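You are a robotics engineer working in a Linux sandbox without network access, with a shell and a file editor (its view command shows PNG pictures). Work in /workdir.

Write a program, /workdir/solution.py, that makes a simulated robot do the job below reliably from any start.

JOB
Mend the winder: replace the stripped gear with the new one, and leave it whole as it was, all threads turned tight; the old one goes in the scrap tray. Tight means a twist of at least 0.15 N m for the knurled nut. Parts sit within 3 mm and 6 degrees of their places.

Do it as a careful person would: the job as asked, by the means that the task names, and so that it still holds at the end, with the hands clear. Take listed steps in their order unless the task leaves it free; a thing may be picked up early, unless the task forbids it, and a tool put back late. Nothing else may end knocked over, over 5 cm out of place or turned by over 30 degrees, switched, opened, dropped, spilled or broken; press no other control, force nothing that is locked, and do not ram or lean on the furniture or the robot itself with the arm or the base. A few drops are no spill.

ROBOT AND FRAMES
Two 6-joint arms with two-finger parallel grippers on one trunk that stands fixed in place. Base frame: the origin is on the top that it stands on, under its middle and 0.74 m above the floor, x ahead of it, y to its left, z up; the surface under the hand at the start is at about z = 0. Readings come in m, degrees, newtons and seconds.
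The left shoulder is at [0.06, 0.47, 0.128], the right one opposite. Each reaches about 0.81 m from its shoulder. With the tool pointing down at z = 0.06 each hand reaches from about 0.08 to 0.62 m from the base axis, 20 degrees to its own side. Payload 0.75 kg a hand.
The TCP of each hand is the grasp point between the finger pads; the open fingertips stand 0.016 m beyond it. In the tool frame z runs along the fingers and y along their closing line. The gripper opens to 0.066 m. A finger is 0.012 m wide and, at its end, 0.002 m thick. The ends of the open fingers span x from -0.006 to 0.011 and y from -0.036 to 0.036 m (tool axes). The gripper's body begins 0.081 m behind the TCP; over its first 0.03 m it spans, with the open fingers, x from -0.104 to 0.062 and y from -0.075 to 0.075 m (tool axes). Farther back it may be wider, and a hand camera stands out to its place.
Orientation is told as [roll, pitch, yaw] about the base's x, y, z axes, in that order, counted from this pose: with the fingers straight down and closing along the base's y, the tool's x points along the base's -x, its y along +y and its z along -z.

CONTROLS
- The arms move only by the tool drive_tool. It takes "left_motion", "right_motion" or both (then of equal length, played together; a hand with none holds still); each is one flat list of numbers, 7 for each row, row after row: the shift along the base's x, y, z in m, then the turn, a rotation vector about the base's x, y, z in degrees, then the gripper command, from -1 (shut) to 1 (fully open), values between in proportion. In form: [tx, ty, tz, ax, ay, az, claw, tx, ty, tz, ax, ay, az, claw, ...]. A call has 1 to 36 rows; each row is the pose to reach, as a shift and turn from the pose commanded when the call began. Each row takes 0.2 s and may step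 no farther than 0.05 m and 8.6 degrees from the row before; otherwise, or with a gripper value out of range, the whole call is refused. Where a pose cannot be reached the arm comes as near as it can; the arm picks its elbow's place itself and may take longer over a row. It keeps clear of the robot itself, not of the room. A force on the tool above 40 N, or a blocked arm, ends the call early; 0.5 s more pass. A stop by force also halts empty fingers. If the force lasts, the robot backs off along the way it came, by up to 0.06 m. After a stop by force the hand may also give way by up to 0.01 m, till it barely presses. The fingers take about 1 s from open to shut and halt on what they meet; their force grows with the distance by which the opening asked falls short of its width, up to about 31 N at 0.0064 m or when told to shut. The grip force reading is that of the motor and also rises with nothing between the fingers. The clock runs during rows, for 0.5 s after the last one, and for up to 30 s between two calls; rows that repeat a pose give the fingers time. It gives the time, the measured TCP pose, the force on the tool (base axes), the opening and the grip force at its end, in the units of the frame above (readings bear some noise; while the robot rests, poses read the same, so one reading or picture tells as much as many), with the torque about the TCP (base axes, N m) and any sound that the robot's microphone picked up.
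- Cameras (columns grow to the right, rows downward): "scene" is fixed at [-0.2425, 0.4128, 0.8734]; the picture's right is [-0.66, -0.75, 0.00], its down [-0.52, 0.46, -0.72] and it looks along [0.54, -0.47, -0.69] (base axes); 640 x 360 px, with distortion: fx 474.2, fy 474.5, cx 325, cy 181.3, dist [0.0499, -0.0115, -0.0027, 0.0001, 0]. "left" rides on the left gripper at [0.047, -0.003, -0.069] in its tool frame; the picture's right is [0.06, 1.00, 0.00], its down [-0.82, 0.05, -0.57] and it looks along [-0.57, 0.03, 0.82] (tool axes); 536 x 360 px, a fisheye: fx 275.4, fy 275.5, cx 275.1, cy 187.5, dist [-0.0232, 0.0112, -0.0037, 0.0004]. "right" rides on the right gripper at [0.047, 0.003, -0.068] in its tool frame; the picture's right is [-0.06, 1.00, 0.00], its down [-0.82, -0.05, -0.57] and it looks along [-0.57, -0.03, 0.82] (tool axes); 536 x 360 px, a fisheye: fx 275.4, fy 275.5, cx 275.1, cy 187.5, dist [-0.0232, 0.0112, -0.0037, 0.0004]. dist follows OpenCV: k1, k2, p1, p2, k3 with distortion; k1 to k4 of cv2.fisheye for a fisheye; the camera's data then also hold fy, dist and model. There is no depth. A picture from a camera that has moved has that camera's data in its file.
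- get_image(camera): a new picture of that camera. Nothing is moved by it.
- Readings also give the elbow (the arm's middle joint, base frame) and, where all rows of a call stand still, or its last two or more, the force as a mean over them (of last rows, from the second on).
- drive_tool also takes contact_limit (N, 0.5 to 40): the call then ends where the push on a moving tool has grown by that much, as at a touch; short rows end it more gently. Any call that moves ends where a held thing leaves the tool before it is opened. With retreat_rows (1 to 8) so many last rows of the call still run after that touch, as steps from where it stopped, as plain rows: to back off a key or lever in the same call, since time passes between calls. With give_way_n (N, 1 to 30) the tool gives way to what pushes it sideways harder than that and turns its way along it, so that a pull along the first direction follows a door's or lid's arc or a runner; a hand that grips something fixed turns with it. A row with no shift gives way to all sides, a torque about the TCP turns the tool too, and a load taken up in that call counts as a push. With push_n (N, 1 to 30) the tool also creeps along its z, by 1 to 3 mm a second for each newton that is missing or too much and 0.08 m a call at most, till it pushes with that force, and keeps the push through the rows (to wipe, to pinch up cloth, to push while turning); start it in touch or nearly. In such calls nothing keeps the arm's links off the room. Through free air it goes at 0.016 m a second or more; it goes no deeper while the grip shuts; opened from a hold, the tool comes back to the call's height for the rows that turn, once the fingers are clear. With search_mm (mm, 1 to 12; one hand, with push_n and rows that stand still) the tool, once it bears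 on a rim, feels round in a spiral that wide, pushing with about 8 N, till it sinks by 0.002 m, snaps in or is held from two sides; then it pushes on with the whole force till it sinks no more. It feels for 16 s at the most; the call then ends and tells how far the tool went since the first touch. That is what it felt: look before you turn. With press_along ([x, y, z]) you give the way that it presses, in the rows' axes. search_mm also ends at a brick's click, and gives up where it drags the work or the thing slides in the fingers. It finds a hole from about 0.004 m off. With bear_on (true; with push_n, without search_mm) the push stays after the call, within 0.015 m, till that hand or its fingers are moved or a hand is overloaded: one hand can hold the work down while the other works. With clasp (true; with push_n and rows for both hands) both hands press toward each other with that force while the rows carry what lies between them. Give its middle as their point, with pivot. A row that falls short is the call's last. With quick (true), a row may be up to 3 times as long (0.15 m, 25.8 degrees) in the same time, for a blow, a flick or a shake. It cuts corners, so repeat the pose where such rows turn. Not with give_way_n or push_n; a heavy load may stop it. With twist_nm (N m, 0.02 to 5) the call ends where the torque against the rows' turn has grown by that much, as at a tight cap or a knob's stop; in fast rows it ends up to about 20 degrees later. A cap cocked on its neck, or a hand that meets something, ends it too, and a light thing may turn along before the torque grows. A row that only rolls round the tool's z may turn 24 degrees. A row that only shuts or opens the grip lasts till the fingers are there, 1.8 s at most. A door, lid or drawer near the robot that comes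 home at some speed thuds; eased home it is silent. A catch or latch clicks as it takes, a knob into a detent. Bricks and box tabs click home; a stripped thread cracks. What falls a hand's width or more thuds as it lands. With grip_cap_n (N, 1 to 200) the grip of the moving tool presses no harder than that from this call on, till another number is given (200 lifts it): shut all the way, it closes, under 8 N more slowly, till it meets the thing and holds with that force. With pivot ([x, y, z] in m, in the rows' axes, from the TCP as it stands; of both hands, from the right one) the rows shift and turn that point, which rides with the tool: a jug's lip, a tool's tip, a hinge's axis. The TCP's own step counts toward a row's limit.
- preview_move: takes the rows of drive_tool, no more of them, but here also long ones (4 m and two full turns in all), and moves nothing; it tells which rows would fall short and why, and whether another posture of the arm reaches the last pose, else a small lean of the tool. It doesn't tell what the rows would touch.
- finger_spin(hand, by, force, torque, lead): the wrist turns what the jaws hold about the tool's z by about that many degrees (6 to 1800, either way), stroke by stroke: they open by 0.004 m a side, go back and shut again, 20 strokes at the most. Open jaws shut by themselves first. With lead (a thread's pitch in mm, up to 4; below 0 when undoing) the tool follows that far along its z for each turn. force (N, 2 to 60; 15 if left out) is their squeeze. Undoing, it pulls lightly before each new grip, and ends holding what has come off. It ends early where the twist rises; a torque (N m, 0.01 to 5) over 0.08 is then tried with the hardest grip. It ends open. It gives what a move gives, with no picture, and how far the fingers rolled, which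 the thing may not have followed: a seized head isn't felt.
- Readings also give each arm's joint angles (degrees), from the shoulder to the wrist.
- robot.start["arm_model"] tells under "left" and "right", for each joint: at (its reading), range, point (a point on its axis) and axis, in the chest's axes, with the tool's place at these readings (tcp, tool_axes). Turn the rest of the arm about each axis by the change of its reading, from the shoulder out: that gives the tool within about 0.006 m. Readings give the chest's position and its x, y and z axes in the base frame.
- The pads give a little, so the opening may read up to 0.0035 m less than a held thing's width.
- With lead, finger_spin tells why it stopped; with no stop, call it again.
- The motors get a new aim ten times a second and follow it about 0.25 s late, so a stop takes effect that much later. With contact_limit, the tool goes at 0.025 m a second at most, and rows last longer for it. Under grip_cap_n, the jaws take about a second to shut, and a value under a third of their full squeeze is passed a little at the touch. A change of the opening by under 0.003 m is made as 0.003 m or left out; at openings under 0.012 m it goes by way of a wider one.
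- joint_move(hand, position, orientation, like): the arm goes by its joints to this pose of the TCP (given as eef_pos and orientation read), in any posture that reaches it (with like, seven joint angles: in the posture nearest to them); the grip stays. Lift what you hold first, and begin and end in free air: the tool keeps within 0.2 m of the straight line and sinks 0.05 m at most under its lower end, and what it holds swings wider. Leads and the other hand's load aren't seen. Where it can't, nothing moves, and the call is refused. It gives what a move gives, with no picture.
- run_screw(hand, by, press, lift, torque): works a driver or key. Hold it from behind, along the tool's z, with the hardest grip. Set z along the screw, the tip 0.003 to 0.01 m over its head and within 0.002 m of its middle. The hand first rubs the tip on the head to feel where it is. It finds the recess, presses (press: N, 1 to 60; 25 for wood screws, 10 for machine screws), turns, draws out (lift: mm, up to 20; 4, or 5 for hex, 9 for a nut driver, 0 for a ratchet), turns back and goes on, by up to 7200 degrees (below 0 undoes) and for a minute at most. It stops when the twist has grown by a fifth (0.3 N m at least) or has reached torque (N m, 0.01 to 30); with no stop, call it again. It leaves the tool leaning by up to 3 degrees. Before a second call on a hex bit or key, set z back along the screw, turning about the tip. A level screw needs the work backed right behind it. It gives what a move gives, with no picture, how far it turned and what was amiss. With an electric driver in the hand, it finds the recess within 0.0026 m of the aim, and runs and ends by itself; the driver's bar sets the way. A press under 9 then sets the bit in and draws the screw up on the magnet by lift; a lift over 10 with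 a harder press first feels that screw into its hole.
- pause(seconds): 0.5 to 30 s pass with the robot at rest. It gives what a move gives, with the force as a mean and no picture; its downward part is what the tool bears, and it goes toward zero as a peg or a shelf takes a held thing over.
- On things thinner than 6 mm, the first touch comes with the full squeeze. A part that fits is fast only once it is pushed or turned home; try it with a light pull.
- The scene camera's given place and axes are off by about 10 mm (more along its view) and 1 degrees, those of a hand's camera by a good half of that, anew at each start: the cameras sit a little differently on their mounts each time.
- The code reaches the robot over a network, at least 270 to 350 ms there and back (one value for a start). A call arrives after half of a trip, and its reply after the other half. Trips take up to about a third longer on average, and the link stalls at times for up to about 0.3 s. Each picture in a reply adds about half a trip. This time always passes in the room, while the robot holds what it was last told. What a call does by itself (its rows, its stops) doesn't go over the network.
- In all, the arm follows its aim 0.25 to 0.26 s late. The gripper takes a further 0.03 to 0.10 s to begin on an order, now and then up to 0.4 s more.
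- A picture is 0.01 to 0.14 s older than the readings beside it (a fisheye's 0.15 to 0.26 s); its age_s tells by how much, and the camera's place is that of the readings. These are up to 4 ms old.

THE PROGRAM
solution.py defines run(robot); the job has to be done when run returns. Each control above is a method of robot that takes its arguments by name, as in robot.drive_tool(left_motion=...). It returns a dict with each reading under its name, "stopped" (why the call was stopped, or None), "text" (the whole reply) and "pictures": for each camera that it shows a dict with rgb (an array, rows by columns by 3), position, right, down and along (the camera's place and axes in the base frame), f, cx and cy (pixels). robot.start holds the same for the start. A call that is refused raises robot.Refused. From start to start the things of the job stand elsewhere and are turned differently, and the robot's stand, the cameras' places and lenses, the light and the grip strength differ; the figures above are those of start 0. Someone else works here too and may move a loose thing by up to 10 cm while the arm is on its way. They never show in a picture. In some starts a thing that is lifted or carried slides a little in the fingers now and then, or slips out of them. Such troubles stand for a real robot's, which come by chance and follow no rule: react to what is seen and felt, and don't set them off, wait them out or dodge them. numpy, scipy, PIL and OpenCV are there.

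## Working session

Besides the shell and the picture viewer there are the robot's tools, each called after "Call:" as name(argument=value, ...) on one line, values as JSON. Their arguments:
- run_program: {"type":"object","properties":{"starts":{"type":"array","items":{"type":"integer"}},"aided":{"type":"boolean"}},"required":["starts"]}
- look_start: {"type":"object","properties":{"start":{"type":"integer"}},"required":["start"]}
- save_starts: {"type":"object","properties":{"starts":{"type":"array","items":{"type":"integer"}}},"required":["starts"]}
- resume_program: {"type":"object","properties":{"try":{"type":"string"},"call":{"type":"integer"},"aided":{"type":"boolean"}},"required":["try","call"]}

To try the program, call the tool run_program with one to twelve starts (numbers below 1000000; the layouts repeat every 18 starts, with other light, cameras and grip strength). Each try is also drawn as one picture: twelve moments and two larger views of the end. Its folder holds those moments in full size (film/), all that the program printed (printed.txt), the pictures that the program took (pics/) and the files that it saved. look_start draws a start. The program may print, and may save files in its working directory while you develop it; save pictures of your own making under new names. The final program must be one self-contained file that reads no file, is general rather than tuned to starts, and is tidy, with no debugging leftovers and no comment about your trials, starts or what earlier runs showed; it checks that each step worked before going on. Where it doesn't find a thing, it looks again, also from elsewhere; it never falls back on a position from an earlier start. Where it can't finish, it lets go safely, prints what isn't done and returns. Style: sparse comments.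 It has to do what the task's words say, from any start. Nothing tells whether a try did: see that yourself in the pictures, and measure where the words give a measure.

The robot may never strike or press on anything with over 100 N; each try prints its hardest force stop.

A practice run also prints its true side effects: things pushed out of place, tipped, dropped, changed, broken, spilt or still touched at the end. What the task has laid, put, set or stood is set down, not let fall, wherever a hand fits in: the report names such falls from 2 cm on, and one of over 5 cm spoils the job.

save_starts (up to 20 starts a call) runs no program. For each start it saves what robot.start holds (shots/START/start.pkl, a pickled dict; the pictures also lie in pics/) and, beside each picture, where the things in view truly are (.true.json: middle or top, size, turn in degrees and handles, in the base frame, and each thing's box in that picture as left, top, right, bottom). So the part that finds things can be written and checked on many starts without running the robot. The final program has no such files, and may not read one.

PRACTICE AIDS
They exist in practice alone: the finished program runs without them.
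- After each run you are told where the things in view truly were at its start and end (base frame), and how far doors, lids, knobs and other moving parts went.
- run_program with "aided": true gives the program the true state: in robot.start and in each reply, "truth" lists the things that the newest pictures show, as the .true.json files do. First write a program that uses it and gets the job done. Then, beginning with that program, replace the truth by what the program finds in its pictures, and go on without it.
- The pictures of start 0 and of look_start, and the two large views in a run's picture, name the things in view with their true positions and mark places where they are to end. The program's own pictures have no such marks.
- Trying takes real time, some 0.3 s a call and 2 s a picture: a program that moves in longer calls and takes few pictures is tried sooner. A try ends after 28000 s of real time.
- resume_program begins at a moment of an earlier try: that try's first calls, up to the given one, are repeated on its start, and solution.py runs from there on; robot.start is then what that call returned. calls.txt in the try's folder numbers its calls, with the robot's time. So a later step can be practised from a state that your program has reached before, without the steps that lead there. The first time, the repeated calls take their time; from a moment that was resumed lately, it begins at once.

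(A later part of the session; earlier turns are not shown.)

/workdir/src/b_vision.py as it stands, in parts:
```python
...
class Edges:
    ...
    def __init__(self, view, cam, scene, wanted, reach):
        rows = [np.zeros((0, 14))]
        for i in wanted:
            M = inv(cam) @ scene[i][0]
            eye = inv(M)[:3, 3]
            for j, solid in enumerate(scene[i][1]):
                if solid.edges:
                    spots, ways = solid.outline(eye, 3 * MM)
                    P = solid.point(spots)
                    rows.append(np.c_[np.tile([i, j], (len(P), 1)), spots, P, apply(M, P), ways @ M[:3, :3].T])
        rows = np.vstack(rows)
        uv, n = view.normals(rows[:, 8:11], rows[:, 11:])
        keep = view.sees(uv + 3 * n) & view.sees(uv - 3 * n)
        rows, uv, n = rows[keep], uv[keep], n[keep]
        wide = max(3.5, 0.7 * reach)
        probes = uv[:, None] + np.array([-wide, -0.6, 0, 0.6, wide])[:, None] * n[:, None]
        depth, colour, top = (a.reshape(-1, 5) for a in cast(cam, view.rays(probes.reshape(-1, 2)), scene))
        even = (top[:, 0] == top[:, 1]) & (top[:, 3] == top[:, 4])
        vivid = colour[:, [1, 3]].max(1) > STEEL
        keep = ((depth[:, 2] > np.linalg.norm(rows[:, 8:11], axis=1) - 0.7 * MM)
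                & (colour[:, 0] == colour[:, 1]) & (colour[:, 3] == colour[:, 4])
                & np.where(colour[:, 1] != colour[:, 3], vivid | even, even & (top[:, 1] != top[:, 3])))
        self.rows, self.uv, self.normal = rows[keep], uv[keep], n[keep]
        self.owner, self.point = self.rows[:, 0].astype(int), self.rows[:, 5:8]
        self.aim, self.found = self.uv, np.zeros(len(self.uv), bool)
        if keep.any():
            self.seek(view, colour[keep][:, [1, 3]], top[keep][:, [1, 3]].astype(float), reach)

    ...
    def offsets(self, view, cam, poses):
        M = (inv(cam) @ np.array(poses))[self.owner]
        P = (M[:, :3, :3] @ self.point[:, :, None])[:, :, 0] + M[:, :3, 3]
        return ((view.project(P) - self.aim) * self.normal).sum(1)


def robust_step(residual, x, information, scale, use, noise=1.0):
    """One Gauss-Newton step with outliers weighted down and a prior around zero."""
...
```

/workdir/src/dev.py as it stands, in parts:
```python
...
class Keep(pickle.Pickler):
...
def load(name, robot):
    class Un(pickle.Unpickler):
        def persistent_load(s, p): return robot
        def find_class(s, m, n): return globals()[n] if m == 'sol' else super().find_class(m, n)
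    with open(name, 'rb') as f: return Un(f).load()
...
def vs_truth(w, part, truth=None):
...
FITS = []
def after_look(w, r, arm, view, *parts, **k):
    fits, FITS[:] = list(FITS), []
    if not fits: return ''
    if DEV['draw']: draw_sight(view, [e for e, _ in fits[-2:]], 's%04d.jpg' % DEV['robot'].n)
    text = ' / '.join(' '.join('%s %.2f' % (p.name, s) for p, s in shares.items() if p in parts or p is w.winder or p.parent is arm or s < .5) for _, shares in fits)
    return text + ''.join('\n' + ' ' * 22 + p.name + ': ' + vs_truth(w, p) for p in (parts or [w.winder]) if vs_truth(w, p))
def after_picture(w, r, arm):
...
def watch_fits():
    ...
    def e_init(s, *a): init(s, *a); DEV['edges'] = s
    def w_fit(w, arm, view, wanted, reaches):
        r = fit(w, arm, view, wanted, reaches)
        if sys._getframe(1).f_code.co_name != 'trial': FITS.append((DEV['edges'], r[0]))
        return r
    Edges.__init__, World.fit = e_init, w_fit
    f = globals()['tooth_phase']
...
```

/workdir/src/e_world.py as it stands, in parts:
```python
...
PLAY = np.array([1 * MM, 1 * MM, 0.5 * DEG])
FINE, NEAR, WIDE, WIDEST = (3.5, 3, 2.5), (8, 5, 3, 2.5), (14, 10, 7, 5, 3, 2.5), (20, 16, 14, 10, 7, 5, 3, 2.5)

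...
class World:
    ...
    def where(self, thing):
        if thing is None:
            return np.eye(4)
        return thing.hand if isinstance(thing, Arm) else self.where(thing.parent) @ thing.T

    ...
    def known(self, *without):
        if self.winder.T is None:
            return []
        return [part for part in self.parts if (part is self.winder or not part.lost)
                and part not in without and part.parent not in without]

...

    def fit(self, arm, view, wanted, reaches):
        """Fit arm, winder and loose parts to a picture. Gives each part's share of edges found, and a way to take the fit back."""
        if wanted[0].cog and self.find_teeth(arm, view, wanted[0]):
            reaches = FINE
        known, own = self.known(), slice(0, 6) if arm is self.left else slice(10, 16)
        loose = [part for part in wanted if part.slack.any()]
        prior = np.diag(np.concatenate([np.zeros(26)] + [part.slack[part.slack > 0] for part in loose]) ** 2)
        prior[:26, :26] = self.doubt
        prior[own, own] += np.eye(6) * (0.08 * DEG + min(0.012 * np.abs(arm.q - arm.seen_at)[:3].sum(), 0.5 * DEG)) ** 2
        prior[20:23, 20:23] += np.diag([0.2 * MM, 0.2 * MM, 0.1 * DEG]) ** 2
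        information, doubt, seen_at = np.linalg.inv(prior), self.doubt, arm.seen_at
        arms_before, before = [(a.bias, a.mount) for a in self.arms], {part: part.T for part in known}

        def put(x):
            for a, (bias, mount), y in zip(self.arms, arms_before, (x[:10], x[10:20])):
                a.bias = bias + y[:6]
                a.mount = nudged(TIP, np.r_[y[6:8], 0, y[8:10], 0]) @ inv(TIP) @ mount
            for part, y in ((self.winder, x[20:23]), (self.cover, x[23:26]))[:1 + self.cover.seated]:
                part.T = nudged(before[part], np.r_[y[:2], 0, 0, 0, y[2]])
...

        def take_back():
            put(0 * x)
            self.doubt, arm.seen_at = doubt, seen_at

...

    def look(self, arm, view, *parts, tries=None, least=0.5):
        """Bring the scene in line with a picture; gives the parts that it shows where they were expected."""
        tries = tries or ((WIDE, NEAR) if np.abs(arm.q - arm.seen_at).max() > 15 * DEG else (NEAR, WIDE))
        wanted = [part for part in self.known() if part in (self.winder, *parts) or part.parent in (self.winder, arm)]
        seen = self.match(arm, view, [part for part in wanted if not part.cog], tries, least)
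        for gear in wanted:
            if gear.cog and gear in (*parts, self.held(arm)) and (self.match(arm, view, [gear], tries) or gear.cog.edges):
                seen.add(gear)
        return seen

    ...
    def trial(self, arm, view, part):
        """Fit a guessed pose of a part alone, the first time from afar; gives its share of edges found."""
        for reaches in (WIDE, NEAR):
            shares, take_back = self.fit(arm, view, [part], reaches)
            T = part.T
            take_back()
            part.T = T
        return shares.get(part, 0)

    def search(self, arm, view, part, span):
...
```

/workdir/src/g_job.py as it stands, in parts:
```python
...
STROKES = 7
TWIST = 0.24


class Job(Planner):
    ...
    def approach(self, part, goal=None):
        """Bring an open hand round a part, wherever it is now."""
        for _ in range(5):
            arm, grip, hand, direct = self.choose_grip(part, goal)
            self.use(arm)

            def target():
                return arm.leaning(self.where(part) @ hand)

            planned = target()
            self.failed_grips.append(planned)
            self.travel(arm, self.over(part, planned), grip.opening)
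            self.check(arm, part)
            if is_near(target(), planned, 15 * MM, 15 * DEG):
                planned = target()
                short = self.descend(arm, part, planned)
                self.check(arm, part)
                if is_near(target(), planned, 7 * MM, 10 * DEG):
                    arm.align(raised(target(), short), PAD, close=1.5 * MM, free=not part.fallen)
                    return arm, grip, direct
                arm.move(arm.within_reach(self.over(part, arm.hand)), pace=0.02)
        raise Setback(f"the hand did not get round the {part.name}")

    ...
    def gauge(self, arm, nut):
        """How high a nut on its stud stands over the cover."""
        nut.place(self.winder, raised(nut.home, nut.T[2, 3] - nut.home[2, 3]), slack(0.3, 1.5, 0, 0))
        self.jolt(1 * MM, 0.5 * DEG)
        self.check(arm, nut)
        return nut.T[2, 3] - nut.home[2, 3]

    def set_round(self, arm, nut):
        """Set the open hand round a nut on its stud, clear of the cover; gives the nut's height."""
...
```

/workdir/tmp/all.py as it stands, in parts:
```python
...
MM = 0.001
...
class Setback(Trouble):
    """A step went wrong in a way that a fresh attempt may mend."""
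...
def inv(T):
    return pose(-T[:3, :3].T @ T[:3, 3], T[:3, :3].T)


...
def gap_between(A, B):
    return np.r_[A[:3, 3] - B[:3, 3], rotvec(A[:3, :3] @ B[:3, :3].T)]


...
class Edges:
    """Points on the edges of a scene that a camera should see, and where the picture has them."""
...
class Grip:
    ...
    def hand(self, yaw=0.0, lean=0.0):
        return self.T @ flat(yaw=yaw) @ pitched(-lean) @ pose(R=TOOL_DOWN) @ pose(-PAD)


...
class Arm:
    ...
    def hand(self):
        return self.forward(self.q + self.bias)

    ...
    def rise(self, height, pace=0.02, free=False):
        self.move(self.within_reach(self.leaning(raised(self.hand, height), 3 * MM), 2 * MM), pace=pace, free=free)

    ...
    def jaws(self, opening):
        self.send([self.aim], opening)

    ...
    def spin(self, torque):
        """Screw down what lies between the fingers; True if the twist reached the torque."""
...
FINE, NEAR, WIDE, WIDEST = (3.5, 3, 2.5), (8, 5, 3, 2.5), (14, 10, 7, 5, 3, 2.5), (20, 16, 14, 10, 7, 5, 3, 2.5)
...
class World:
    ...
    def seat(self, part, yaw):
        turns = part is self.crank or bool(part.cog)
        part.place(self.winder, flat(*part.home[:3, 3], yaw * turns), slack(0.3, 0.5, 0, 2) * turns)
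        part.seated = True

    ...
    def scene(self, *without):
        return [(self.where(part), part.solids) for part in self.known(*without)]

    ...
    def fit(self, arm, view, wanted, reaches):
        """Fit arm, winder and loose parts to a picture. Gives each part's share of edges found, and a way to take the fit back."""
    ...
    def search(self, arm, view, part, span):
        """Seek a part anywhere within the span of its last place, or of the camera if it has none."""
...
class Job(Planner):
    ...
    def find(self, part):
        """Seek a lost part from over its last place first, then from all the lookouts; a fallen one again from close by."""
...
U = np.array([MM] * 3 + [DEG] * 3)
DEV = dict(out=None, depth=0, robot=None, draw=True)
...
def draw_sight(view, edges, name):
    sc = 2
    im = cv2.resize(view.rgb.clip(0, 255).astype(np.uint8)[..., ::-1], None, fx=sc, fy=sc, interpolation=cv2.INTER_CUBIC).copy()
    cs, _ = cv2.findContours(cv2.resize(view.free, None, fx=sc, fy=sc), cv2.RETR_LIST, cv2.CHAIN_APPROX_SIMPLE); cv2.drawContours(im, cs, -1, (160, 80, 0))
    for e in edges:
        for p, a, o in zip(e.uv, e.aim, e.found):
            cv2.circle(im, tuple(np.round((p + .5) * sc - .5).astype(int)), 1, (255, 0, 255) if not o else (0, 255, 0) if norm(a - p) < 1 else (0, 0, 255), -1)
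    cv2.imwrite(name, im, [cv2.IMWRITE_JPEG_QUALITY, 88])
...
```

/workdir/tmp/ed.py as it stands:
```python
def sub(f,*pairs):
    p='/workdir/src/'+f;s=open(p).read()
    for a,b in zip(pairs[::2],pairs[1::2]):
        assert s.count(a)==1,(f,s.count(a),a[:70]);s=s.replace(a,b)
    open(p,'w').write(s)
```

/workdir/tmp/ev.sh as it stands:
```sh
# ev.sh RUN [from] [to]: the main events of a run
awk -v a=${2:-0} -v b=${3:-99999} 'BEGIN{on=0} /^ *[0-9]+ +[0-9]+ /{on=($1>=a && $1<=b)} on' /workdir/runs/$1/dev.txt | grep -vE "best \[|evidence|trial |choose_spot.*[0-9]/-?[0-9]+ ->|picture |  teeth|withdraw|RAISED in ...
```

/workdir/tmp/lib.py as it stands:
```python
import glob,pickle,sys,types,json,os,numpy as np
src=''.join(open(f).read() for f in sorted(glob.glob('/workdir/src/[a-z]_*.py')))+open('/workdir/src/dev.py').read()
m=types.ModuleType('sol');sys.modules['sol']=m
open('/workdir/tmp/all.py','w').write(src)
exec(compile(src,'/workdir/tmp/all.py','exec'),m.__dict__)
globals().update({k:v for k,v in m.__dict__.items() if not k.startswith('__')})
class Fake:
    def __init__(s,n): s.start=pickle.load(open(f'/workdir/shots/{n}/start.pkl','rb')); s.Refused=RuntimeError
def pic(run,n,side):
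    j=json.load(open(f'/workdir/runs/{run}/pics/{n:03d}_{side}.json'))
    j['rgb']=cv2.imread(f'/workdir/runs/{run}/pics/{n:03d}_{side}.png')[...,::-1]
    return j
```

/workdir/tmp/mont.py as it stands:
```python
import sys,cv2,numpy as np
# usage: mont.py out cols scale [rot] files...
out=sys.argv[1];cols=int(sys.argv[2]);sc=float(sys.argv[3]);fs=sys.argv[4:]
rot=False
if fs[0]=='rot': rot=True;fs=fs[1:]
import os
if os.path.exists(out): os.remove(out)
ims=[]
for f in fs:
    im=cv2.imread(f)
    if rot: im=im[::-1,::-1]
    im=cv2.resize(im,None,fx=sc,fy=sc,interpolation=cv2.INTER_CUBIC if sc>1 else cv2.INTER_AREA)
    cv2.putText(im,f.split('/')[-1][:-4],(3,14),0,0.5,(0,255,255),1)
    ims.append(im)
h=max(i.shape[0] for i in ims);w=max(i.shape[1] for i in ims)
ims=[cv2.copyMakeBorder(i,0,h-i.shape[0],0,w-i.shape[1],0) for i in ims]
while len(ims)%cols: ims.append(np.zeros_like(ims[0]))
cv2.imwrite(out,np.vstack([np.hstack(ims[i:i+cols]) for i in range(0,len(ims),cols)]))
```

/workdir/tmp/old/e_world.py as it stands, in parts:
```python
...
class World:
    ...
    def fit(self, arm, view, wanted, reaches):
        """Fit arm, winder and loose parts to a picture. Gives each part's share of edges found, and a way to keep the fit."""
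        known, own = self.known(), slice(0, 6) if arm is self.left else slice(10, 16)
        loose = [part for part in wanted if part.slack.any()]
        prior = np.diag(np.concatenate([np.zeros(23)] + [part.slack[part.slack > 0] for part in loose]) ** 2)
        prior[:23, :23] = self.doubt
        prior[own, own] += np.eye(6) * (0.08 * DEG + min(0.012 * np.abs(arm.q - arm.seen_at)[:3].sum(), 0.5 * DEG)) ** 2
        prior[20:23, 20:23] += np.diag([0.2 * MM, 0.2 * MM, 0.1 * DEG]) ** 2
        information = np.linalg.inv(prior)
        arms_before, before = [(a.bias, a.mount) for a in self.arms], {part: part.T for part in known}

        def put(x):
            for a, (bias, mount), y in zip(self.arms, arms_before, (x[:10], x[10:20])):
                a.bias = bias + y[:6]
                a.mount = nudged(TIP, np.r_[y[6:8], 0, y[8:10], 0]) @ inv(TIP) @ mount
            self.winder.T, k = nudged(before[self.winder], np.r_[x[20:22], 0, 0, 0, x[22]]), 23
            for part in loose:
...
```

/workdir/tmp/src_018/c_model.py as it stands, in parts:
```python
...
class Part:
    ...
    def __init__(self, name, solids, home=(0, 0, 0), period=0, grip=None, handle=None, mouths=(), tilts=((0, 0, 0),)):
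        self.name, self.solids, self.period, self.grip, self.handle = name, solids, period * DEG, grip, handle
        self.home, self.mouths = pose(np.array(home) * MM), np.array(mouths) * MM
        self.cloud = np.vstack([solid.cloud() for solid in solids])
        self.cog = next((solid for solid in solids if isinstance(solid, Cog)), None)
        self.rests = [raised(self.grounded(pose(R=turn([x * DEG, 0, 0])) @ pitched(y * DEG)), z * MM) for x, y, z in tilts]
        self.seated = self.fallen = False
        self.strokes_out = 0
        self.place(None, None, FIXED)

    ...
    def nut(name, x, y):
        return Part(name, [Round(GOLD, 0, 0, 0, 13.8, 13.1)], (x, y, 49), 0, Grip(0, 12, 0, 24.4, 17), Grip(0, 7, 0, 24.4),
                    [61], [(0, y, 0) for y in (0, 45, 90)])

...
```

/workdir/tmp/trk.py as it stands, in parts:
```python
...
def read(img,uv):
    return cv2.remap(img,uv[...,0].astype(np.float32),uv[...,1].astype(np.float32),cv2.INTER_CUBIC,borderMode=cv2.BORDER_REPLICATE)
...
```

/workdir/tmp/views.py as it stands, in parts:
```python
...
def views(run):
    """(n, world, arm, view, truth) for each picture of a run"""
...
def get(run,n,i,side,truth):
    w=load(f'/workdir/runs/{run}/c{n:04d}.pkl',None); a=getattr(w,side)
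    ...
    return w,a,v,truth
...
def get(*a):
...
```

```bash
cd /workdir && export PYTHONPATH=$PYTHONPATH:tmp && cat > tmp/turns.py <<'EOF'
import re,sys,os
for run in sorted(r for r in os.listdir('/workdir/runs') if r[:3] in sys.argv[1:]):
    txt=open(f'/workdir/runs/{run}/dev.txt').read()
    for k,nm in((9,'crank nut'),(10,'cone nut')):
        m=re.search(rf'===== {k} (.*?)(===== |$)',txt,re.S)
        if not m or 'tighten' not in m[1]: continue
        t=m[1];i=t.rfind('put_on ',0,t.rfind('  tighten'));j=t.find('tighten',t.find(' put_on ') if 0 else 0)
        first=[x.start() for x in re.finditer(r'^ *\d+ +\d+ +tighten',t,re.M)][0]
        pre=re.findall(nm+r': true \[(.*?)\] yaw (-?\d+)',t[:first])[-1]
        ev=re.findall(nm+r': true \[(.*?)\] yaw (-?\d+)|rolled: (\S+?)\'',t[first:])
        y=int(pre[1]);out=[];tot=0;exp=0;n=0
        for p,yy,r in ev:
            if r: exp=float(r);out.append('S%.0f'%exp);continue
            d=(y-int(yy)-(exp or 200)+200)%360+(exp or 200)-200
            if not exp and d>352: d-=360
            if abs(d)>3 or exp: out.append('%d'%d)
            tot+=d;y=int(yy);exp=0
        print(run[:3],run[9:],nm[:5],'z',pre[0].split()[-1],'total %d'%tot,' '.join(out))
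EOF
python tmp/turns.py 017 018
```

```text
017 36 crank z 62. total 2198 320 318 320 319 318 320 S273 283
017 36 cone  z 62. total 2192 315 324 318 318 322 316 S350 280
017 38 crank z 62. total 2184 313 325 319 315 322 318 S433 272
017 38 cone  z 62. total 2179 320 314 324 320 315 323 S269 263
017 39 crank z 62. total 2212 322 319 317 321 315 322 S351 296
017 39 cone  z 62. total 2184 321 317 321 320 315 320 S343 270
017 40 crank z 62. total 2187 318 317 320 318 319 320 S311 275
017 40 cone  z 62. total 2178 318 320 319 318 320 318 S352 265
017 41 crank z 62. total 2194 313 323 319 317 320 319 S368 283
017 41 cone  z 62. total 2184 316 321 319 318 320 317 S388 273
017 43 crank z 62. total 2189 318 329 328 328 322 314 S231 244 S60 6
017 43 cone  z 62. total 2176 321 320 316 321 317 319 S274 262
017 48 crank z 62. total 2183 314 321 316 320 320 315 S329 277
017 48 cone  z 62. total 2188 315 320 317 319 320 315 S336 282
017 51 crank z 63. total 2192 316 321 317 321 319 314 S399 284
017 51 cone  z 62. total 2198 320 317 321 317 321 320 S350 282
017 53 crank z 62. total 2185 319 316 320 319 319 321 S269 271
018 44 crank z 62. total 2197 322 319 317 321 318 319 S342 281
018 44 cone  z 62. total 2182 318 320 319 319 320 317 S346 266 S62 2 S134 1
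018 47 crank z 62. total 2197 316 321 318 319 320 318 S311 285
018 47 cone  z 62. total 2175 318 320 320 317 322 319 S261 259
018 49 crank z 62. total 2181 321 319 316 322 317 320 S356 266
018 49 cone  z 62. total 2194 319 319 317 321 319 318 S368 281
018 50 crank z 62. total 2181 317 320 318 320 319 318 S351 269
018 50 cone  z 62. total 2236 315 320 317 321 319 318 S350 326
018 52 crank z 62. total 2187 316 321 318 317 323 319 S256 262 S138 3 S40 8 S8 0
018 52 cone  z 62. total 2201 317 320 318 319 319 316 S328 292
018 55 crank z 62. total 2198 324 318 320 319 317 320 S337 280
018 55 cone  z 62. total 2195 321 315 323 319 315 320 S337 282
018 60 crank z 62. total 2187 317 317 320 316 321 319 S331 277
018 60 cone  z 62. total 2183 318 319 321 317 320 320 S311 268
018 61 crank z 65. total 2196 323 316 323 321 317 323 S351 273
018 61 cone  z 62. total 2179 317 321 320 317 317 318 S311 269
018 63 crank z 62. total 2190 318 319 321 315 322 320 S348 275
018 63 cone  z 62. total 2194 320 318 319 320 315 322 S450 280
018 71 crank z 62. total 2188 320 319 320 319 318 321 S391 270 S81 1 S43 0
018 71 cone  z 62. total 2183 321 319 318 321 319 318 S392 267
018 82 crank z 62. total 2176 320 314 321 318 319 320 S329 263 S56 1
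018 82 cone  z 62. total 2177 318 319 320 319 321 319 S316 261
```

```bash
cd /workdir && export PYTHONPATH=$PYTHONPATH:tmp && python - <<'EOF'
from ed import sub
sub('g_job.py',
'''        for _ in range(5):
            tight = arm.spin(TWIST)
            if tight:
                break
            self.set_round(arm, nut)
        arm.rise(0.03, free=True)
        height, nut.strokes_out = self.gauge(arm, nut), 0
        if not tight or height > 3 * MM:
            raise Setback(f"the {nut.name} does not run down tight")
        self.seat(nut, 0)
''','''        tight, nut.spins = arm.spin(TWISTS[min(nut.spins, len(TWISTS) - 1)]), nut.spins + 1
        arm.rise(0.03, free=True)
        arm.jaws(max(arm.gap, nut.grip.opening))
        height = self.gauge(arm, nut)
        if tight and height < 3 * MM:
            self.seat(nut, 0)
        elif tight or height > 5 * MM:
            nut.strokes_out = 0
            raise Setback(f"the {nut.name} does not run down")
''','TWIST = 0.24\n','TWISTS = 0.24, 0.22, 0.21, 0.20, 0.19\n')
sub('c_model.py','self.strokes_out = 0','self.strokes_out = self.spins = 0')
EOF
grep -A8 "^ *37 .*picture" runs/018_start82/dev.txt | cut -c1-200;  grep -A6 "^ *20 .*picture" runs/018_start71/dev.txt | cut -c1-200; grep -A10 "^ *142 .*picture" runs/018_start63/dev.txt | cut -c1-200; python tmp/mont.py tmp/a.png 2 0.75 runs/018_start82/s0037.jpg runs/018_start63/s0142.jpg runs/018_start71/s0020.jpg runs/018_start71/s0018.jpg
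```

```text
  37    68    picture right ->  hand [207.5  -2.8 106.3]/81 lean 0.2 j7 -11 Fz -1.5 gap 22.7
  37    68    look right crank -> [winder,cover] winder 0.87 crank 0.49 / winder 0.87 crank 0.50 / winder 0.89
                      crank: true [-77.1  -0.4 112. ] yaw 0 tilt 0 | err [-0.5  0.2 -0.7] yaw 0.1 tilt 1.8
  37    68    look right crank -> [winder,cover] winder 0.88 crank 0.48 / winder 0.88 crank 0.48 / winder 0.89
                      crank: true [-77.1  -0.4 112. ] yaw 0 tilt 0 | err [-0.5  0.1 -0.7] yaw 0.1 tilt 1.8
  37    68    RAISED in take the crank is not where it should be
  37    68  free_hands 
  40    73    picture right ->  hand [206.7  -2.9 132.6]/81 lean 0.2 j7 -11 Fz -1.5 gap 22.7
  40    73    look right crank -> [winder,crank,cover] winder 0.89 crank 0.51
  20    46    picture right ->  hand [366.5 -45.  146.2]/149 lean 0.1 j7 -93 Fz -1.7 gap 33.5
  20    46    look right cone -> [winder,crank,cone nut,cover] winder 0.88 cone 0.47 / winder 0.87 cone 0.44 / winder 0.86
                      cone: true [ 41.7   1.3 125. ] yaw 0 tilt 0 | err [-0.2 -0.8  0.3] yaw 0.1 tilt 0.2
  20    46    look right cone -> [winder,crank,cone nut,cover] winder 0.88 cone 0.47 / winder 0.87 cone 0.44 / winder 0.86
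                      cone: true [ 41.7   1.3 125. ] yaw 0 tilt 0 | err [-0.2 -0.8  0.3] yaw 0.1 tilt 0.2
  20    46    RAISED in take the cone is not where it should be
  20    46  free_hands 
 142   348    picture right ->  hand [164.1   5.3  78.2]/94 lean 0.2 j7 -14 Fz 0.6 gap 34.8
 142   348      teeth 0.010 [-1.5 -1.5] -5.5
 142   348      teeth 0.010 [-1.5 -1.5] -5.5
 142   348    look right old gear -> [winder] winder 0.32 / winder 0.51 / old gear 0.12 / old gear 0.16
                      old gear: true [ 3.  -0.2 31. ] yaw 0 tilt 0 | err [ 0.   0.2 -0.5] yaw 0.0 tilt 0.0
 142   348    evidence [163.1   5.3  18. ]/-87 -> [,] 436 0.39
 142   348    RAISED in take the old gear is not where it should be
 142   348  free_hands 
 144   351    jaws 0.0348 -> None hand [166.4  -1.2  81.4]/94 lean 0.6 j7 -14 Fz -0.5 gap 34.8
 145   353  find old gear
 146   355    travel right [159.9 -10.  220. ]/78 0.066 -> None hand [159.1 -11.9 220. ]/77 lean 0.1 j7 3 Fz -1.4 gap 65.6
```

View /workdir/tmp/a.png

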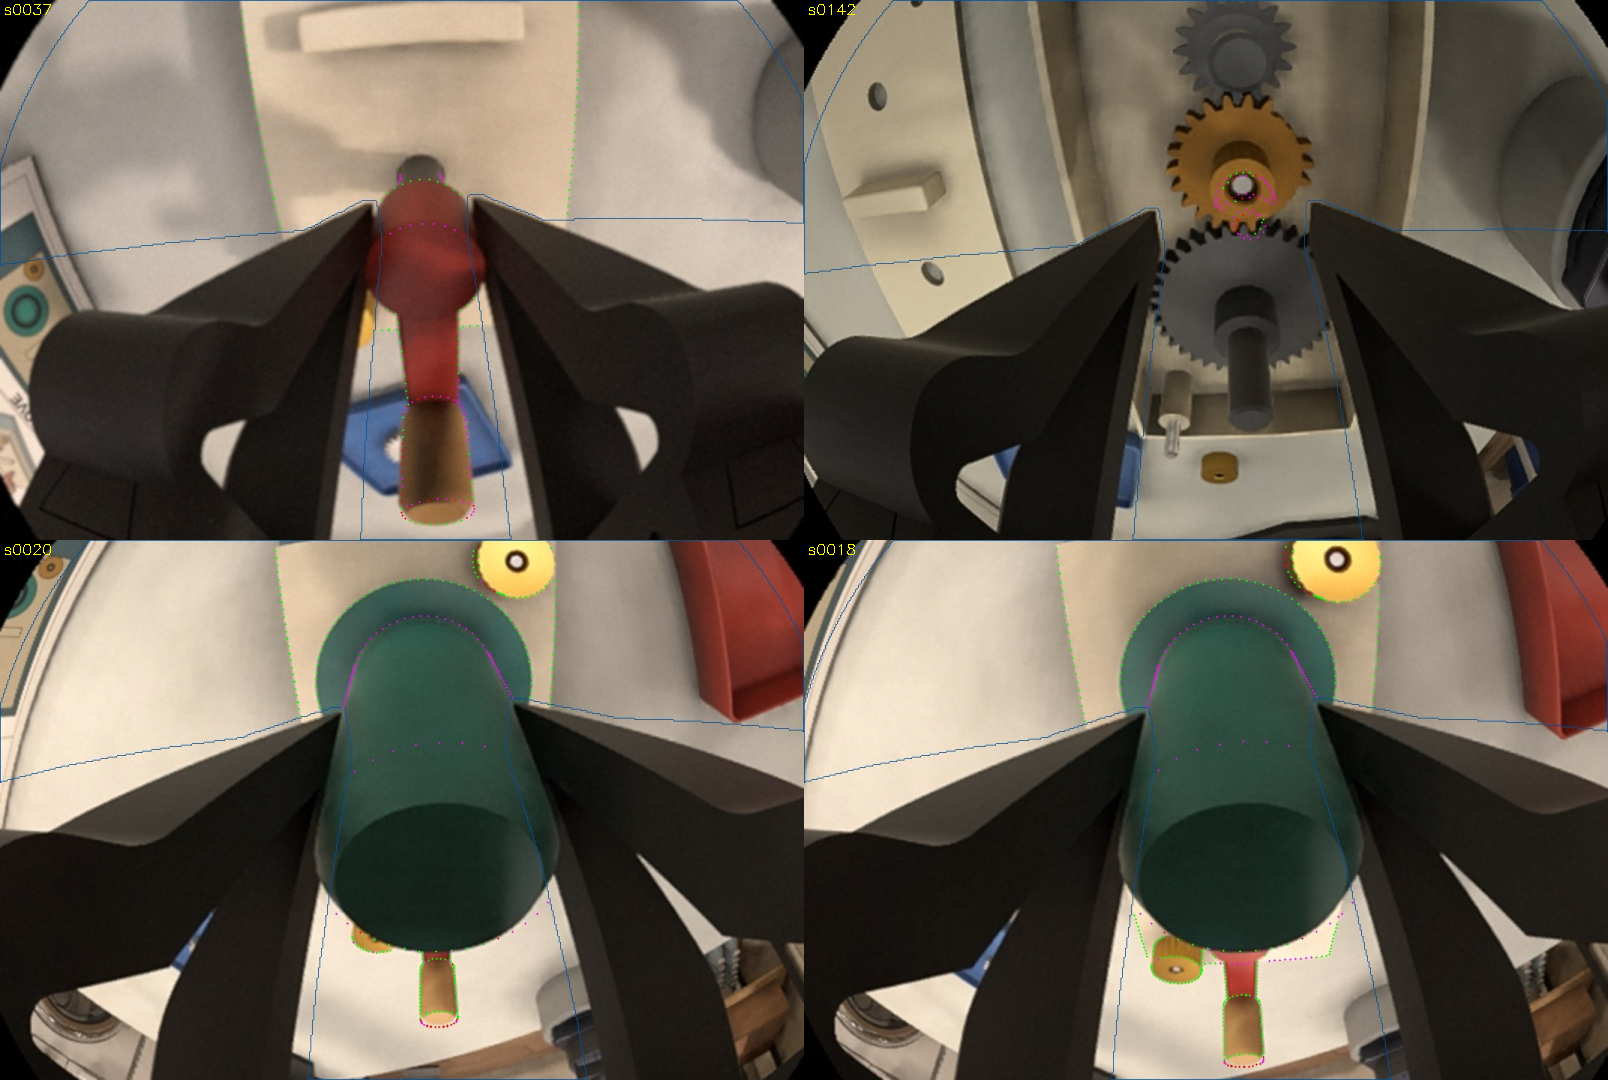

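```bash
cd /workdir && export PYTHONPATH=$PYTHONPATH:tmp && sh tmp/ev.sh 018_start63 136 142 && cat > tmp/t.py <<'EOF'
from views import *
class R0: n=0;clock=0;truth=None;winder=None
DEV['robot']=R0
V=views('018_start63');ims=[]
for k,re_ in enumerate(((.5,),WIDE,NEAR,WIDEST)):
    w,a,v,truth=get(*V[142]);H=a.hand;W=w.winder.T
    sh,_=w.fit(a,v,[w.winder],re_);print(sh.values(),gap_between(inv(w.winder.T)@a.hand,inv(W)@H)/U,np.sqrt(np.diag(w.doubt)[20:23])/U[[0,1,3]])
    e=Edges(v,a.hand@a.mount,w.scene(),[0],3);draw_sight(v,[e],f'/workdir/tmp/m{k}.png')
EOF
python tmp/t.py; python tmp/mont.py tmp/a.png 2 0.75 tmp/m0.png tmp/m1.png tmp/m2.png tmp/m3.png
```

```text
 137 335 jaws 0.0292 hand [319.5 10.3 23.3]/-0 lean 0.3 j7 -61 Fz -0.3 gap 29.2
 139 337 look cover cover 0.95
 cover: true [-3. 157.6 11. ] yaw -4 tilt 0 | err [-0.6 0.1 -0.5] yaw 0.5 tilt 0.2
 139 337 ===== 6 lay the old gear in the scrap tray
 139 337 take old gear [277.3 -254.5 0.4]/0
 139 337 choose_spot left old gear [0. 0. 27.]/165 -> [0.3135,[425. 140. 0.]/-90] tilt 0
 139 337 choose_spot left old gear [1.1 -0.3 26.9]/165 -> [0.3157,[425. 110. 0.]/-180] tilt 0
 139 337 choose_spot left old gear [2.1 -0.6 26.7]/165 -> [0.3052,[425. 110. 0.]/-150] tilt 0
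 139 337 choose_spot left old gear [-3.1 0. 26.4]/0 -> [0.2707,[425. 65. 0.]/-90] tilt 0
 139 337 choose_spot left old gear [-4. 0. 25.9]/0 -> [0.2677,[425. 50. 0.]/-90] tilt 0
 139 337 choose_grip old gear [277.3 -254.5 0.4]/0 -> [right,,[0. 0. 27.]/180,True] lean 0
 140 343 travel left [300. 446.4 280. ]/0 0.066 hand [299.6 445.3 282.2]/0 lean 0.0 j7 -7 Fz -0.8 gap 66.0
 141 348 travel right [163. 4.3 77. ]/93 0.0346 hand [164.1 5.3 78.2]/94 lean 0.2 j7 -14 Fz 0.6 gap 34.8
 142 348 look old gear winder 0.32 / winder 0.51 / old gear 0.12 / old gear 0.16
 old gear: true [3. -0.2 31. ] yaw 0 tilt 0 | err [0. 0.2 -0.5] yaw 0.0 tilt 0.0
 142 348 free_hands 
dict_values([np.float64(0.039603960396039604)]) [-0.1  0.2  0.4  0.   0.1  0. ] [2.8 1.8 0.5]
dict_values([np.float64(0.3160377358490566)]) [ 4.8  2.1  1.   0.9 -0.7  0.1] [2.7 1.8 0.5]
dict_values([np.float64(0.5069124423963134)]) [ 6.7  2.2  3.3 -0.1 -0.5  0.1] [2.7 1.8 0.5]
dict_values([np.float64(0.323943661971831)]) [ 5.1  2.   1.2  0.9 -0.7 -0. ] [2.7 1.8 0.5]
```

View /workdir/tmp/a.png

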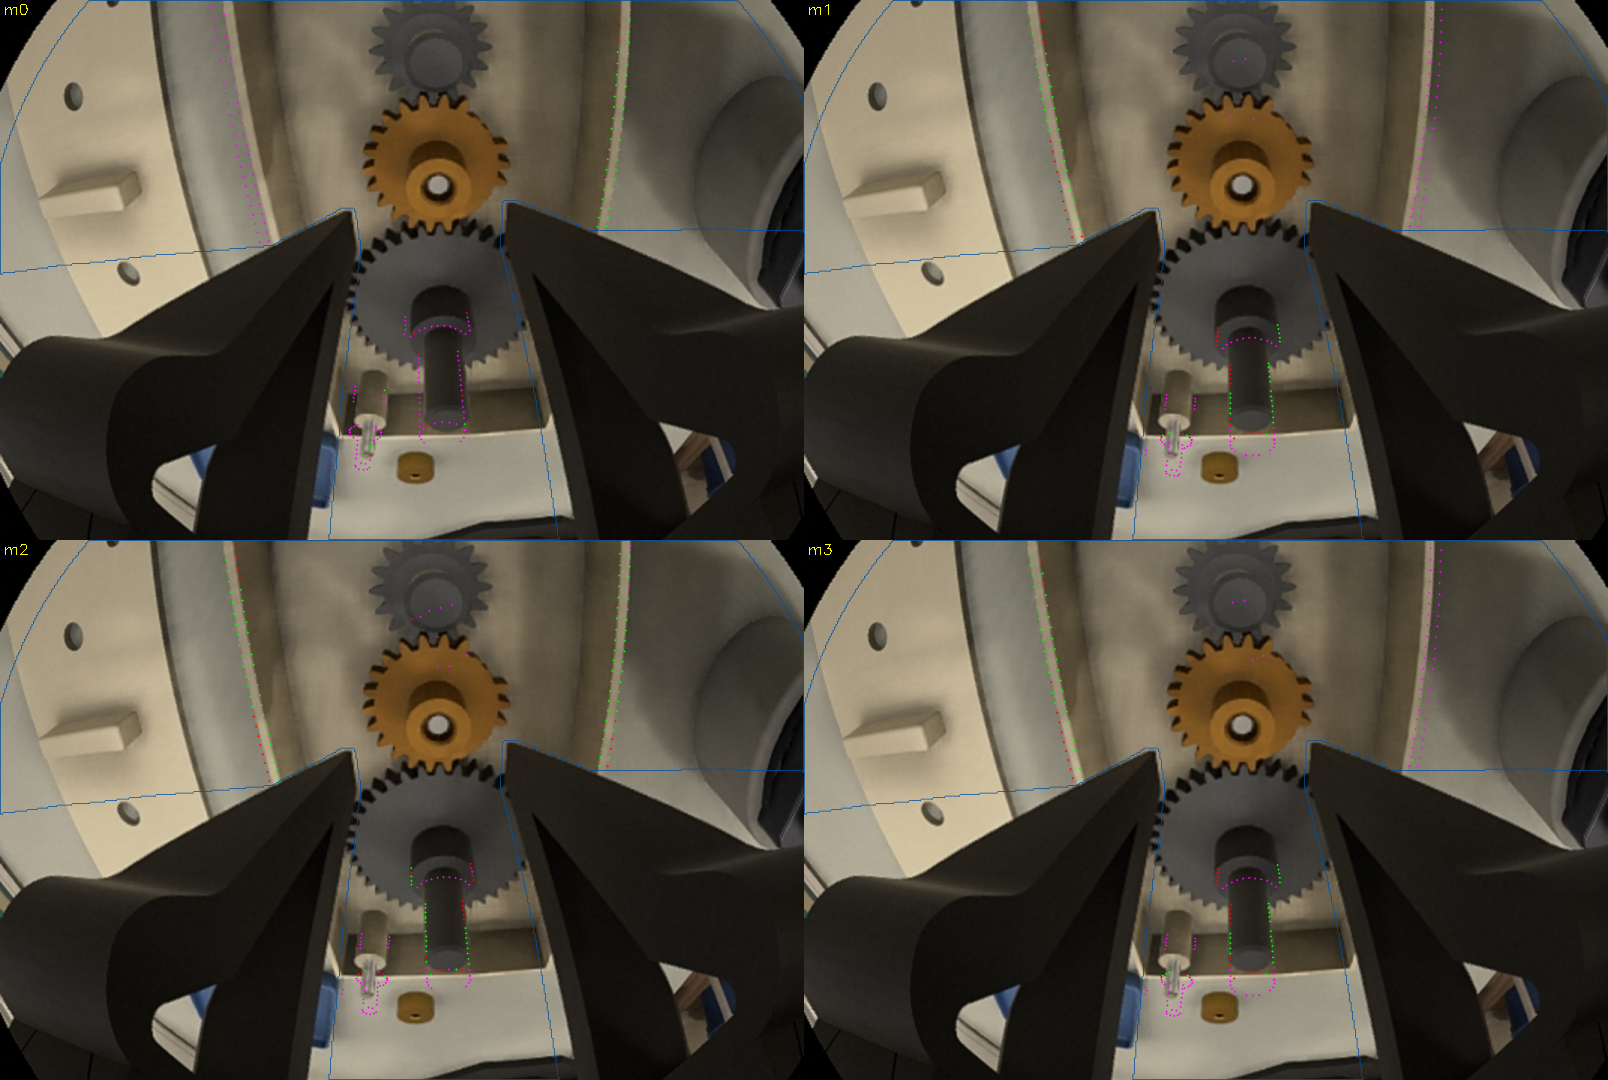

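```bash
cd /workdir && export PYTHONPATH=$PYTHONPATH:tmp && cp -r src tmp/src_pre && python - <<'EOF'
from ed import sub
sub('b_vision.py',
'''        self.rows, self.uv, self.normal = rows[keep], uv[keep], n[keep]
        self.owner, self.point = self.rows[:, 0].astype(int), self.rows[:, 5:8]
''','''        self.owner, self.point, self.uv, self.normal = rows[keep, 0].astype(int), rows[keep, 5:8], uv[keep], n[keep]
        self.faint = colour[keep, 1] == colour[keep, 3]
''')
s=open('/workdir/src/e_world.py').read()
a=s.index('    def fit(self');b=s.index('    def look(self')
old=s[a:b]
new=old.replace('def fit(self, arm, view, wanted, reaches):','def fit(self, arm, view, wanted, reaches, aside=(0, 0)):').replace("and a way to take the fit back.","and a way to adopt the fit.")
new=new.replace("information, doubt, seen_at = np.linalg.inv(prior), self.doubt, arm.seen_at","information = np.linalg.inv(prior)")
i=new.index('        def take_back')
new=new[:i]+'''        def adopt():
            put(x)
            if self.winder in shares:
                self.doubt, arm.seen_at = np.linalg.inv(H)[:26, :26], arm.q

        x = np.zeros(len(prior))
        x[20:22] = self.winder.T[:2, :2] @ aside
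        for reach in reaches:
            edges = Edges(view, put(x)[0], self.scene(), [known.index(part) for part in wanted], reach)
            x, H = robust_step(lambda y: edges.offsets(view, *put(y)), x, information, 0.25 * reach, edges.found)
        good, shares = edges.found & (np.abs(edges.offsets(view, *put(x))) < 1.2), {}
        for part in wanted:
            mine = np.isin(edges.owner, [i for i, p in enumerate(known) if part in (p, p.parent)])
            if mine.sum() >= 10:
                shares[part] = np.average(good[mine], weights=np.where(edges.faint & ~good, 0.4, 1)[mine])
        put(0 * x)
        return shares, adopt

    def match(self, arm, view, wanted, tries, least=0.5):
        """Fit as many of the wanted parts as the picture bears out, from several guesses if need be; gives those."""
        needs = {self.winder: least, self.cover: 0.5 if self.cover.parent else 0.7}
        while wanted:
            fits = []
            for reaches, aside in [(reaches, (0, 0)) for reaches in tries] + [(NEAR, aside) for aside in GUESSES]:
                shares, adopt = self.fit(arm, view, wanted, reaches, aside)
                astray = [part for part, share in shares.items() if share < needs.get(part, 0.5)]
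                merit = shares.get(self.winder, 0 if any(aside) else 1) - 0.1 * any(aside)
                fits.append((merit, astray, shares, adopt))
                if max(fit[0] for fit in fits) > 0.75 and (merit > 0.75 and not astray or len(fits) >= len(tries)):
                    break
            _, astray, shares, adopt = max(fits, key=lambda fit: fit[0] - (self.winder in fit[1]) - 0.1 * len(fit[1]))
            if not astray:
                adopt()
                return set(shares)
            wanted = [part for part in wanted if part not in astray and part.parent not in astray]
        return set()

'''
sub('e_world.py',old,new,
'''FINE, NEAR''','''GUESSES = np.array([(7, 0), (-7, 0), (0, 5), (0, -5)]) * MM
FINE, NEAR''',
'''        for reaches in (WIDE, NEAR):
            shares, take_back = self.fit(arm, view, [part], reaches)
            T = part.T
            take_back()
            part.T = T
        return shares.get(part, 0)
''','''        others = [(a, a.bias, a.mount) for a in self.arms], self.winder.T, self.cover.T
        for reaches in (WIDE, NEAR):
            shares, adopt = self.fit(arm, view, [part], reaches)
            adopt(part)
        return shares.get(part, 0)
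''')
sub('e_world.py','''        others = [(a, a.bias, a.mount) for a in self.arms], self.winder.T, self.cover.T
''','',
'''        def adopt():
            put(x)
''','''        def adopt(parts_only=False):
            put(np.r_[0 * x[:26], x[26:]] if parts_only else x)
''','adopt(part)','adopt(parts_only=True)')
sub('dev.py','''    def w_fit(w, arm, view, wanted, reaches):
        r = fit(w, arm, view, wanted, reaches)
        if sys._getframe(1).f_code.co_name != 'trial': FITS.append((DEV['edges'], r[0]))
        return r
''','''    def w_fit(w, *a):
        shares, adopt = fit(w, *a)
        if sys._getframe(1).f_code.co_name == 'trial': return shares, adopt
        entry = [DEV['edges'], shares, False]; FITS.append(entry)
        def mark(): entry[2] = True; adopt()
        return shares, mark
''',"[e for e, _ in fits[-2:]]","[e for e, _, ok in fits if ok] or [fits[0][0]]",
"for _, shares in fits)","for _, shares, ok in fits if ok or shares is fits[0][1])",
"    return text + ''.join","    text += ' (%d)' % len(fits) * (len(fits) > 2)\n    return text + ''.join")
EOF
cat > tmp/reg.py <<'EOF'
"""reg.py out.pkl step RUN...: redoes the looks of runs with the sources in $SRC"""
from views import *
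import re,time
class R0: n=0;clock=0;truth=None;winder=None
DEV['robot']=R0
step=int(sys.argv[2])
def one(run):
    V=views(run);txt=open(f'/workdir/runs/{run}/dev.txt').read();out={};done=set()
    for k,m in enumerate(re.finditer(r'^ *(\d+) +\d+ +picture .*\n(?:.*teeth.*\n)* *\d+ +\d+ +look (?:left|right) ([a-z ]+) ->',txt,re.M)):
        n=int(m[1])
        if k%step or n not in V: continue
        w,a,v,truth=get(*V[n]);p=next(p for p in w.parts if p.name==m[2]);R0.winder=next((t for t in truth if t['name']=='yarn winder'),None)
        for q in w.parts: q.__dict__.setdefault('spins',0)
        t=time.process_time();seen=w.look(a,v,p);t=time.process_time()-t
        e=re.search(r'err \[(.*?)\]',vs_truth(w,p,truth))
        out[run[:3]+'/'+run[9:],n]=(p.name,p.parent is a,p in seen,w.winder in seen,np.array(e[1].split(),float) if e else np.full(3,np.nan),t,(inv(w.winder.T)@a.hand)[:3,3]/MM)
    return out
from multiprocessing import Pool
R={}
for o in Pool(2).map(one,sys.argv[3:],1): R.update(o)
pickle.dump(R,open(sys.argv[1],'wb'))
EOF
cat > tmp/cmp.py <<'EOF'
import pickle,sys,numpy as np
np.set_printoptions(precision=1,suppress=True)
A,B=(pickle.load(open(f,'rb')) for f in sys.argv[1:3])
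for R in(A,B): print(len(R),'part seen',sum(r[2] for r in R.values()),'winder seen',sum(r[3] for r in R.values()),'rms',np.sqrt(np.nanmean([np.minimum(r[4]**2,25) for r in R.values() if r[2] and r[3]],0)).round(2).tolist(),'cpu %.2f max %.1f'%(np.mean([r[5] for r in R.values()]),max(r[5] for r in R.values())))
for k in A:
    a,b=A[k],B[k]
    if a[2:4]!=b[2:4] or np.abs(a[6]-b[6]).max()>float(sys.argv[3]): print(k,a[0],'held'*a[1],'%d%d'%a[2:4],a[4],'->','%d%d'%b[2:4],b[4],b[6]-a[6])
EOF
sed -i "s#glob.glob('/workdir/src/\[a-z\]_\*.py')#glob.glob(os.environ.get('SRC','/workdir/src')+'/[a-z]_*.py')#" tmp/lib.py
RUNS=$(ls runs | grep ^018 | grep -v start66); time SRC=/workdir/tmp/src_018 python tmp/reg.py tmp/rA.pkl 1 $RUNS
```

```text
real	2m6.149s
user	4m5.750s
sys	0m1.450s
```

```bash
cd /workdir && export PYTHONPATH=$PYTHONPATH:tmp && RUNS=$(ls runs | grep ^018 | grep -v start66); time python tmp/reg.py tmp/rB.pkl 1 $RUNS; python tmp/cmp.py tmp/rA.pkl tmp/rB.pkl 1.5
```

```text
1453 part seen 1419 winder seen 1208 rms [1.41, 1.03, 1.04] cpu 0.15 max 0.8
1453 part seen 1425 winder seen 1229 rms [1.43, 1.05, 1.05] cpu 0.18 max 1.0
('018/44', 85) crank nut  01 [-1.  -0.4 -0.1] -> 11 [-1.  -0.4 -0.1] [-0.1 -0.  -0.3]
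('018/47', 334) cone nut  10 [-2.4 -3.6 -0.1] -> 11 [1.1 1.1 0.1] [3.2 5.  0.4]
('018/49', 313) crank held 10 [ 0.5 -0.1  1.6] -> 11 [0.7 0.  0.4] [ 0.2  0.2 -1.2]
('018/50', 202) cover  10 [-1.2 -1.4 -0.1] -> 11 [-0.8 -2.  -0. ] [ 0.4 -0.6  0.1]
('018/50', 305) cover held 10 [ 0.4 -2.3  0.4] -> 11 [ 0.8 -1.9  0.3] [ 0.4  0.4 -0.1]
('018/50', 336) cover held 10 [ 2.9 -0.8  0.7] -> 11 [ 2.9 -2.1  0.6] [ 0.  -1.2 -0.1]
('018/50', 348) cover  10 [ 0.9 -2.3 -0. ] -> 11 [ 1.4 -2.5 -0. ] [ 0.4 -0.2 -0. ]
('018/50', 351) cover held 10 [ 1.8 -2.1  0. ] -> 11 [ 2.2 -2.3 -0.1] [ 0.4 -0.2 -0.1]
('018/50', 384) cover held 10 [ 3.6 -0.5  0.2] -> 11 [ 3.4 -2.2  0.5] [-0.2 -1.6  0.3]
('018/50', 400) cover held 10 [ 1.2 -2.  -0.1] -> 11 [ 1.4 -2.1 -0.1] [ 0.2 -0.1  0. ]
('018/50', 491) cone nut  10 [ 1.9 -0.1 -0. ] -> 11 [ 2.5 -1.3  0.1] [ 0.8 -1.2  0.4]
('018/50', 493) cone nut  10 [ 2.2 -0.2 -0. ] -> 11 [ 1.6  0.  -0.1] [-0.6  0.2 -0.1]
('018/50', 508) cone nut held 01 [-0.5  0.3 -0.5] -> 11 [-0.5  0.3 -0.7] [ 0. -0.  0.]
('018/55', 86) crank nut  01 [-0.6 -0.6 -0.1] -> 11 [-0.6 -0.6 -0.1] [-1.  -0.1 -1.7]
('018/55', 147) scrap tray  00 [ 9.4 -9.3 -2.1] -> 10 [ 6.4 -1.7 -2.1] [ 0.8 -2.9 -2.8]
('018/55', 210) cover held 11 [-0.6  1.5  1.6] -> 11 [-1.   1.4  3.5] [-0.3 -0.2  1.9]
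('018/55', 317) crank held 10 [ 2.4 -0.9  1.5] -> 11 [0.5 0.1 0.6] [-2.  1. -1.]
('018/60', 40) crank held 10 [-1.2 -4.9  0.6] -> 11 [-1.1 -2.8 -1.9] [-0.   1.9 -2.5]
('018/60', 85) crank nut  01 [-1.  -1.  -0.1] -> 01 [-1.  -1.  -0.1] [ 0.2  0.2 -1.9]
('018/60', 194) cover  10 [-5.2 -0.9 -0.5] -> 11 [-2.5 -0.7 -0.3] [2.4 0.1 0.2]
('018/60', 317) crank  10 [ 2.7  0.2 -0.8] -> 11 [ 0.5 -1.9 -1. ] [-2.4 -2.1 -0.3]
('018/60', 320) crank held 10 [2.5 0.2 0.2] -> 11 [ 0.3 -0.8 -0.6] [-2.4 -0.9 -0.8]
('018/60', 322) crank held 10 [3.3 0.2 1.1] -> 11 [ 1.2 -0.8  0.8] [-2.2 -1.  -0.3]
('018/61', 22) cone held 10 [1.9 1.9 0.9] -> 11 [-1.1 -0.4  2.9] [-2.7 -2.3  2. ]
('018/61', 95) crank nut  11 [-0.5 -0.   3.5] -> 11 [-0.5  0.   1.1] [ 0.1 -0.3 -3.1]
('018/61', 124) crank nut held 11 [-0.2 -0.3  0.7] -> 11 [ 0.1 -0.3 -1.9] [ 0.2  0.  -2.5]
('018/61', 212) cover  10 [31.8  6.2 -0.5] -> 00 [33.2  3.1 -0.5] [-0.4  2.4  0.4]
('018/61', 214) cover  10 [31.6  6.5 -0.5] -> 00 [31.8  6.2 -0.5] [0.1 0.2 0. ]
('018/61', 221) cover  10 [31.8  6.1 -0.5] -> 00 [31.6  6.5 -0.5] [-0.  -0.3 -0.1]
('018/61', 223) cover  10 [31.7  6.3 -0.5] -> 00 [31.8  6.1 -0.5] [-0.3  0.2  0.2]
('018/61', 231) cover  10 [32.7  6.5 -0.5] -> 00 [32.7  6.6 -0.5] [ 0.2 -0.1 -0.1]
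('018/61', 233) cover  10 [32.7  6.5 -0.5] -> 00 [32.7  6.5 -0.5] [ 0.1  0.  -0. ]
('018/61', 338) cone nut  10 [ 0.1 -0.4  0.1] -> 11 [-0.1 -1.3  0.4] [-0.2 -1.   0.4]
('018/63', 142) old gear  01 [ 0.   0.2 -0.5] -> 11 [ 0.5  1.1 -0.5] [-5.7  0.1  3.5]
('018/71', 18) cone held 01 [ 0.1 -0.7  0.1] -> 11 [ 1.5 -1.4  0.1] [-0.1  0.  -0. ]
('018/71', 20) cone held 01 [-0.2 -0.8  0.3] -> 11 [ 1.1 -1.5  0.4] [-0.   0.   0.1]
('018/71', 23) cone held 01 [ 0.5 -0.5  0.3] -> 11 [ 1.7 -0.3 -0.2] [-0.3  0.1 -0.3]
('018/71', 25) cone held 01 [ 2.1 -2.2  2.6] -> 11 [ 3.2 -3.4  2.7] [0. 0. 0.]
('018/71', 172) new gear held 10 [-1.3  2.1 -3.8] -> 11 [ 0.   2.7 -3.7] [1.3 0.6 0.1]
('018/82', 37) crank held 01 [-0.5  0.2 -0.7] -> 11 [-0.6  0.  -0.8] [-0.  0.  0.]
('018/82', 88) crank nut  01 [-0.8  0.8 -0.1] -> 11 [-0.8  0.8 -0.1] [-0.1  0.2 -0.5]
('018/82', 114) crank nut held 10 [-3.8  3.5  1.2] -> 11 [-5.6  2.4  4.4] [-1.8 -1.1  3.2]
('018/82', 146) scrap tray  01 [-5.1 16.  -0.4] -> 11 [ 1.1  3.5 -0.3] [-0.9  1.1  0.3]
real	2m36.379s
user	5m4.707s
sys	0m1.011s
```

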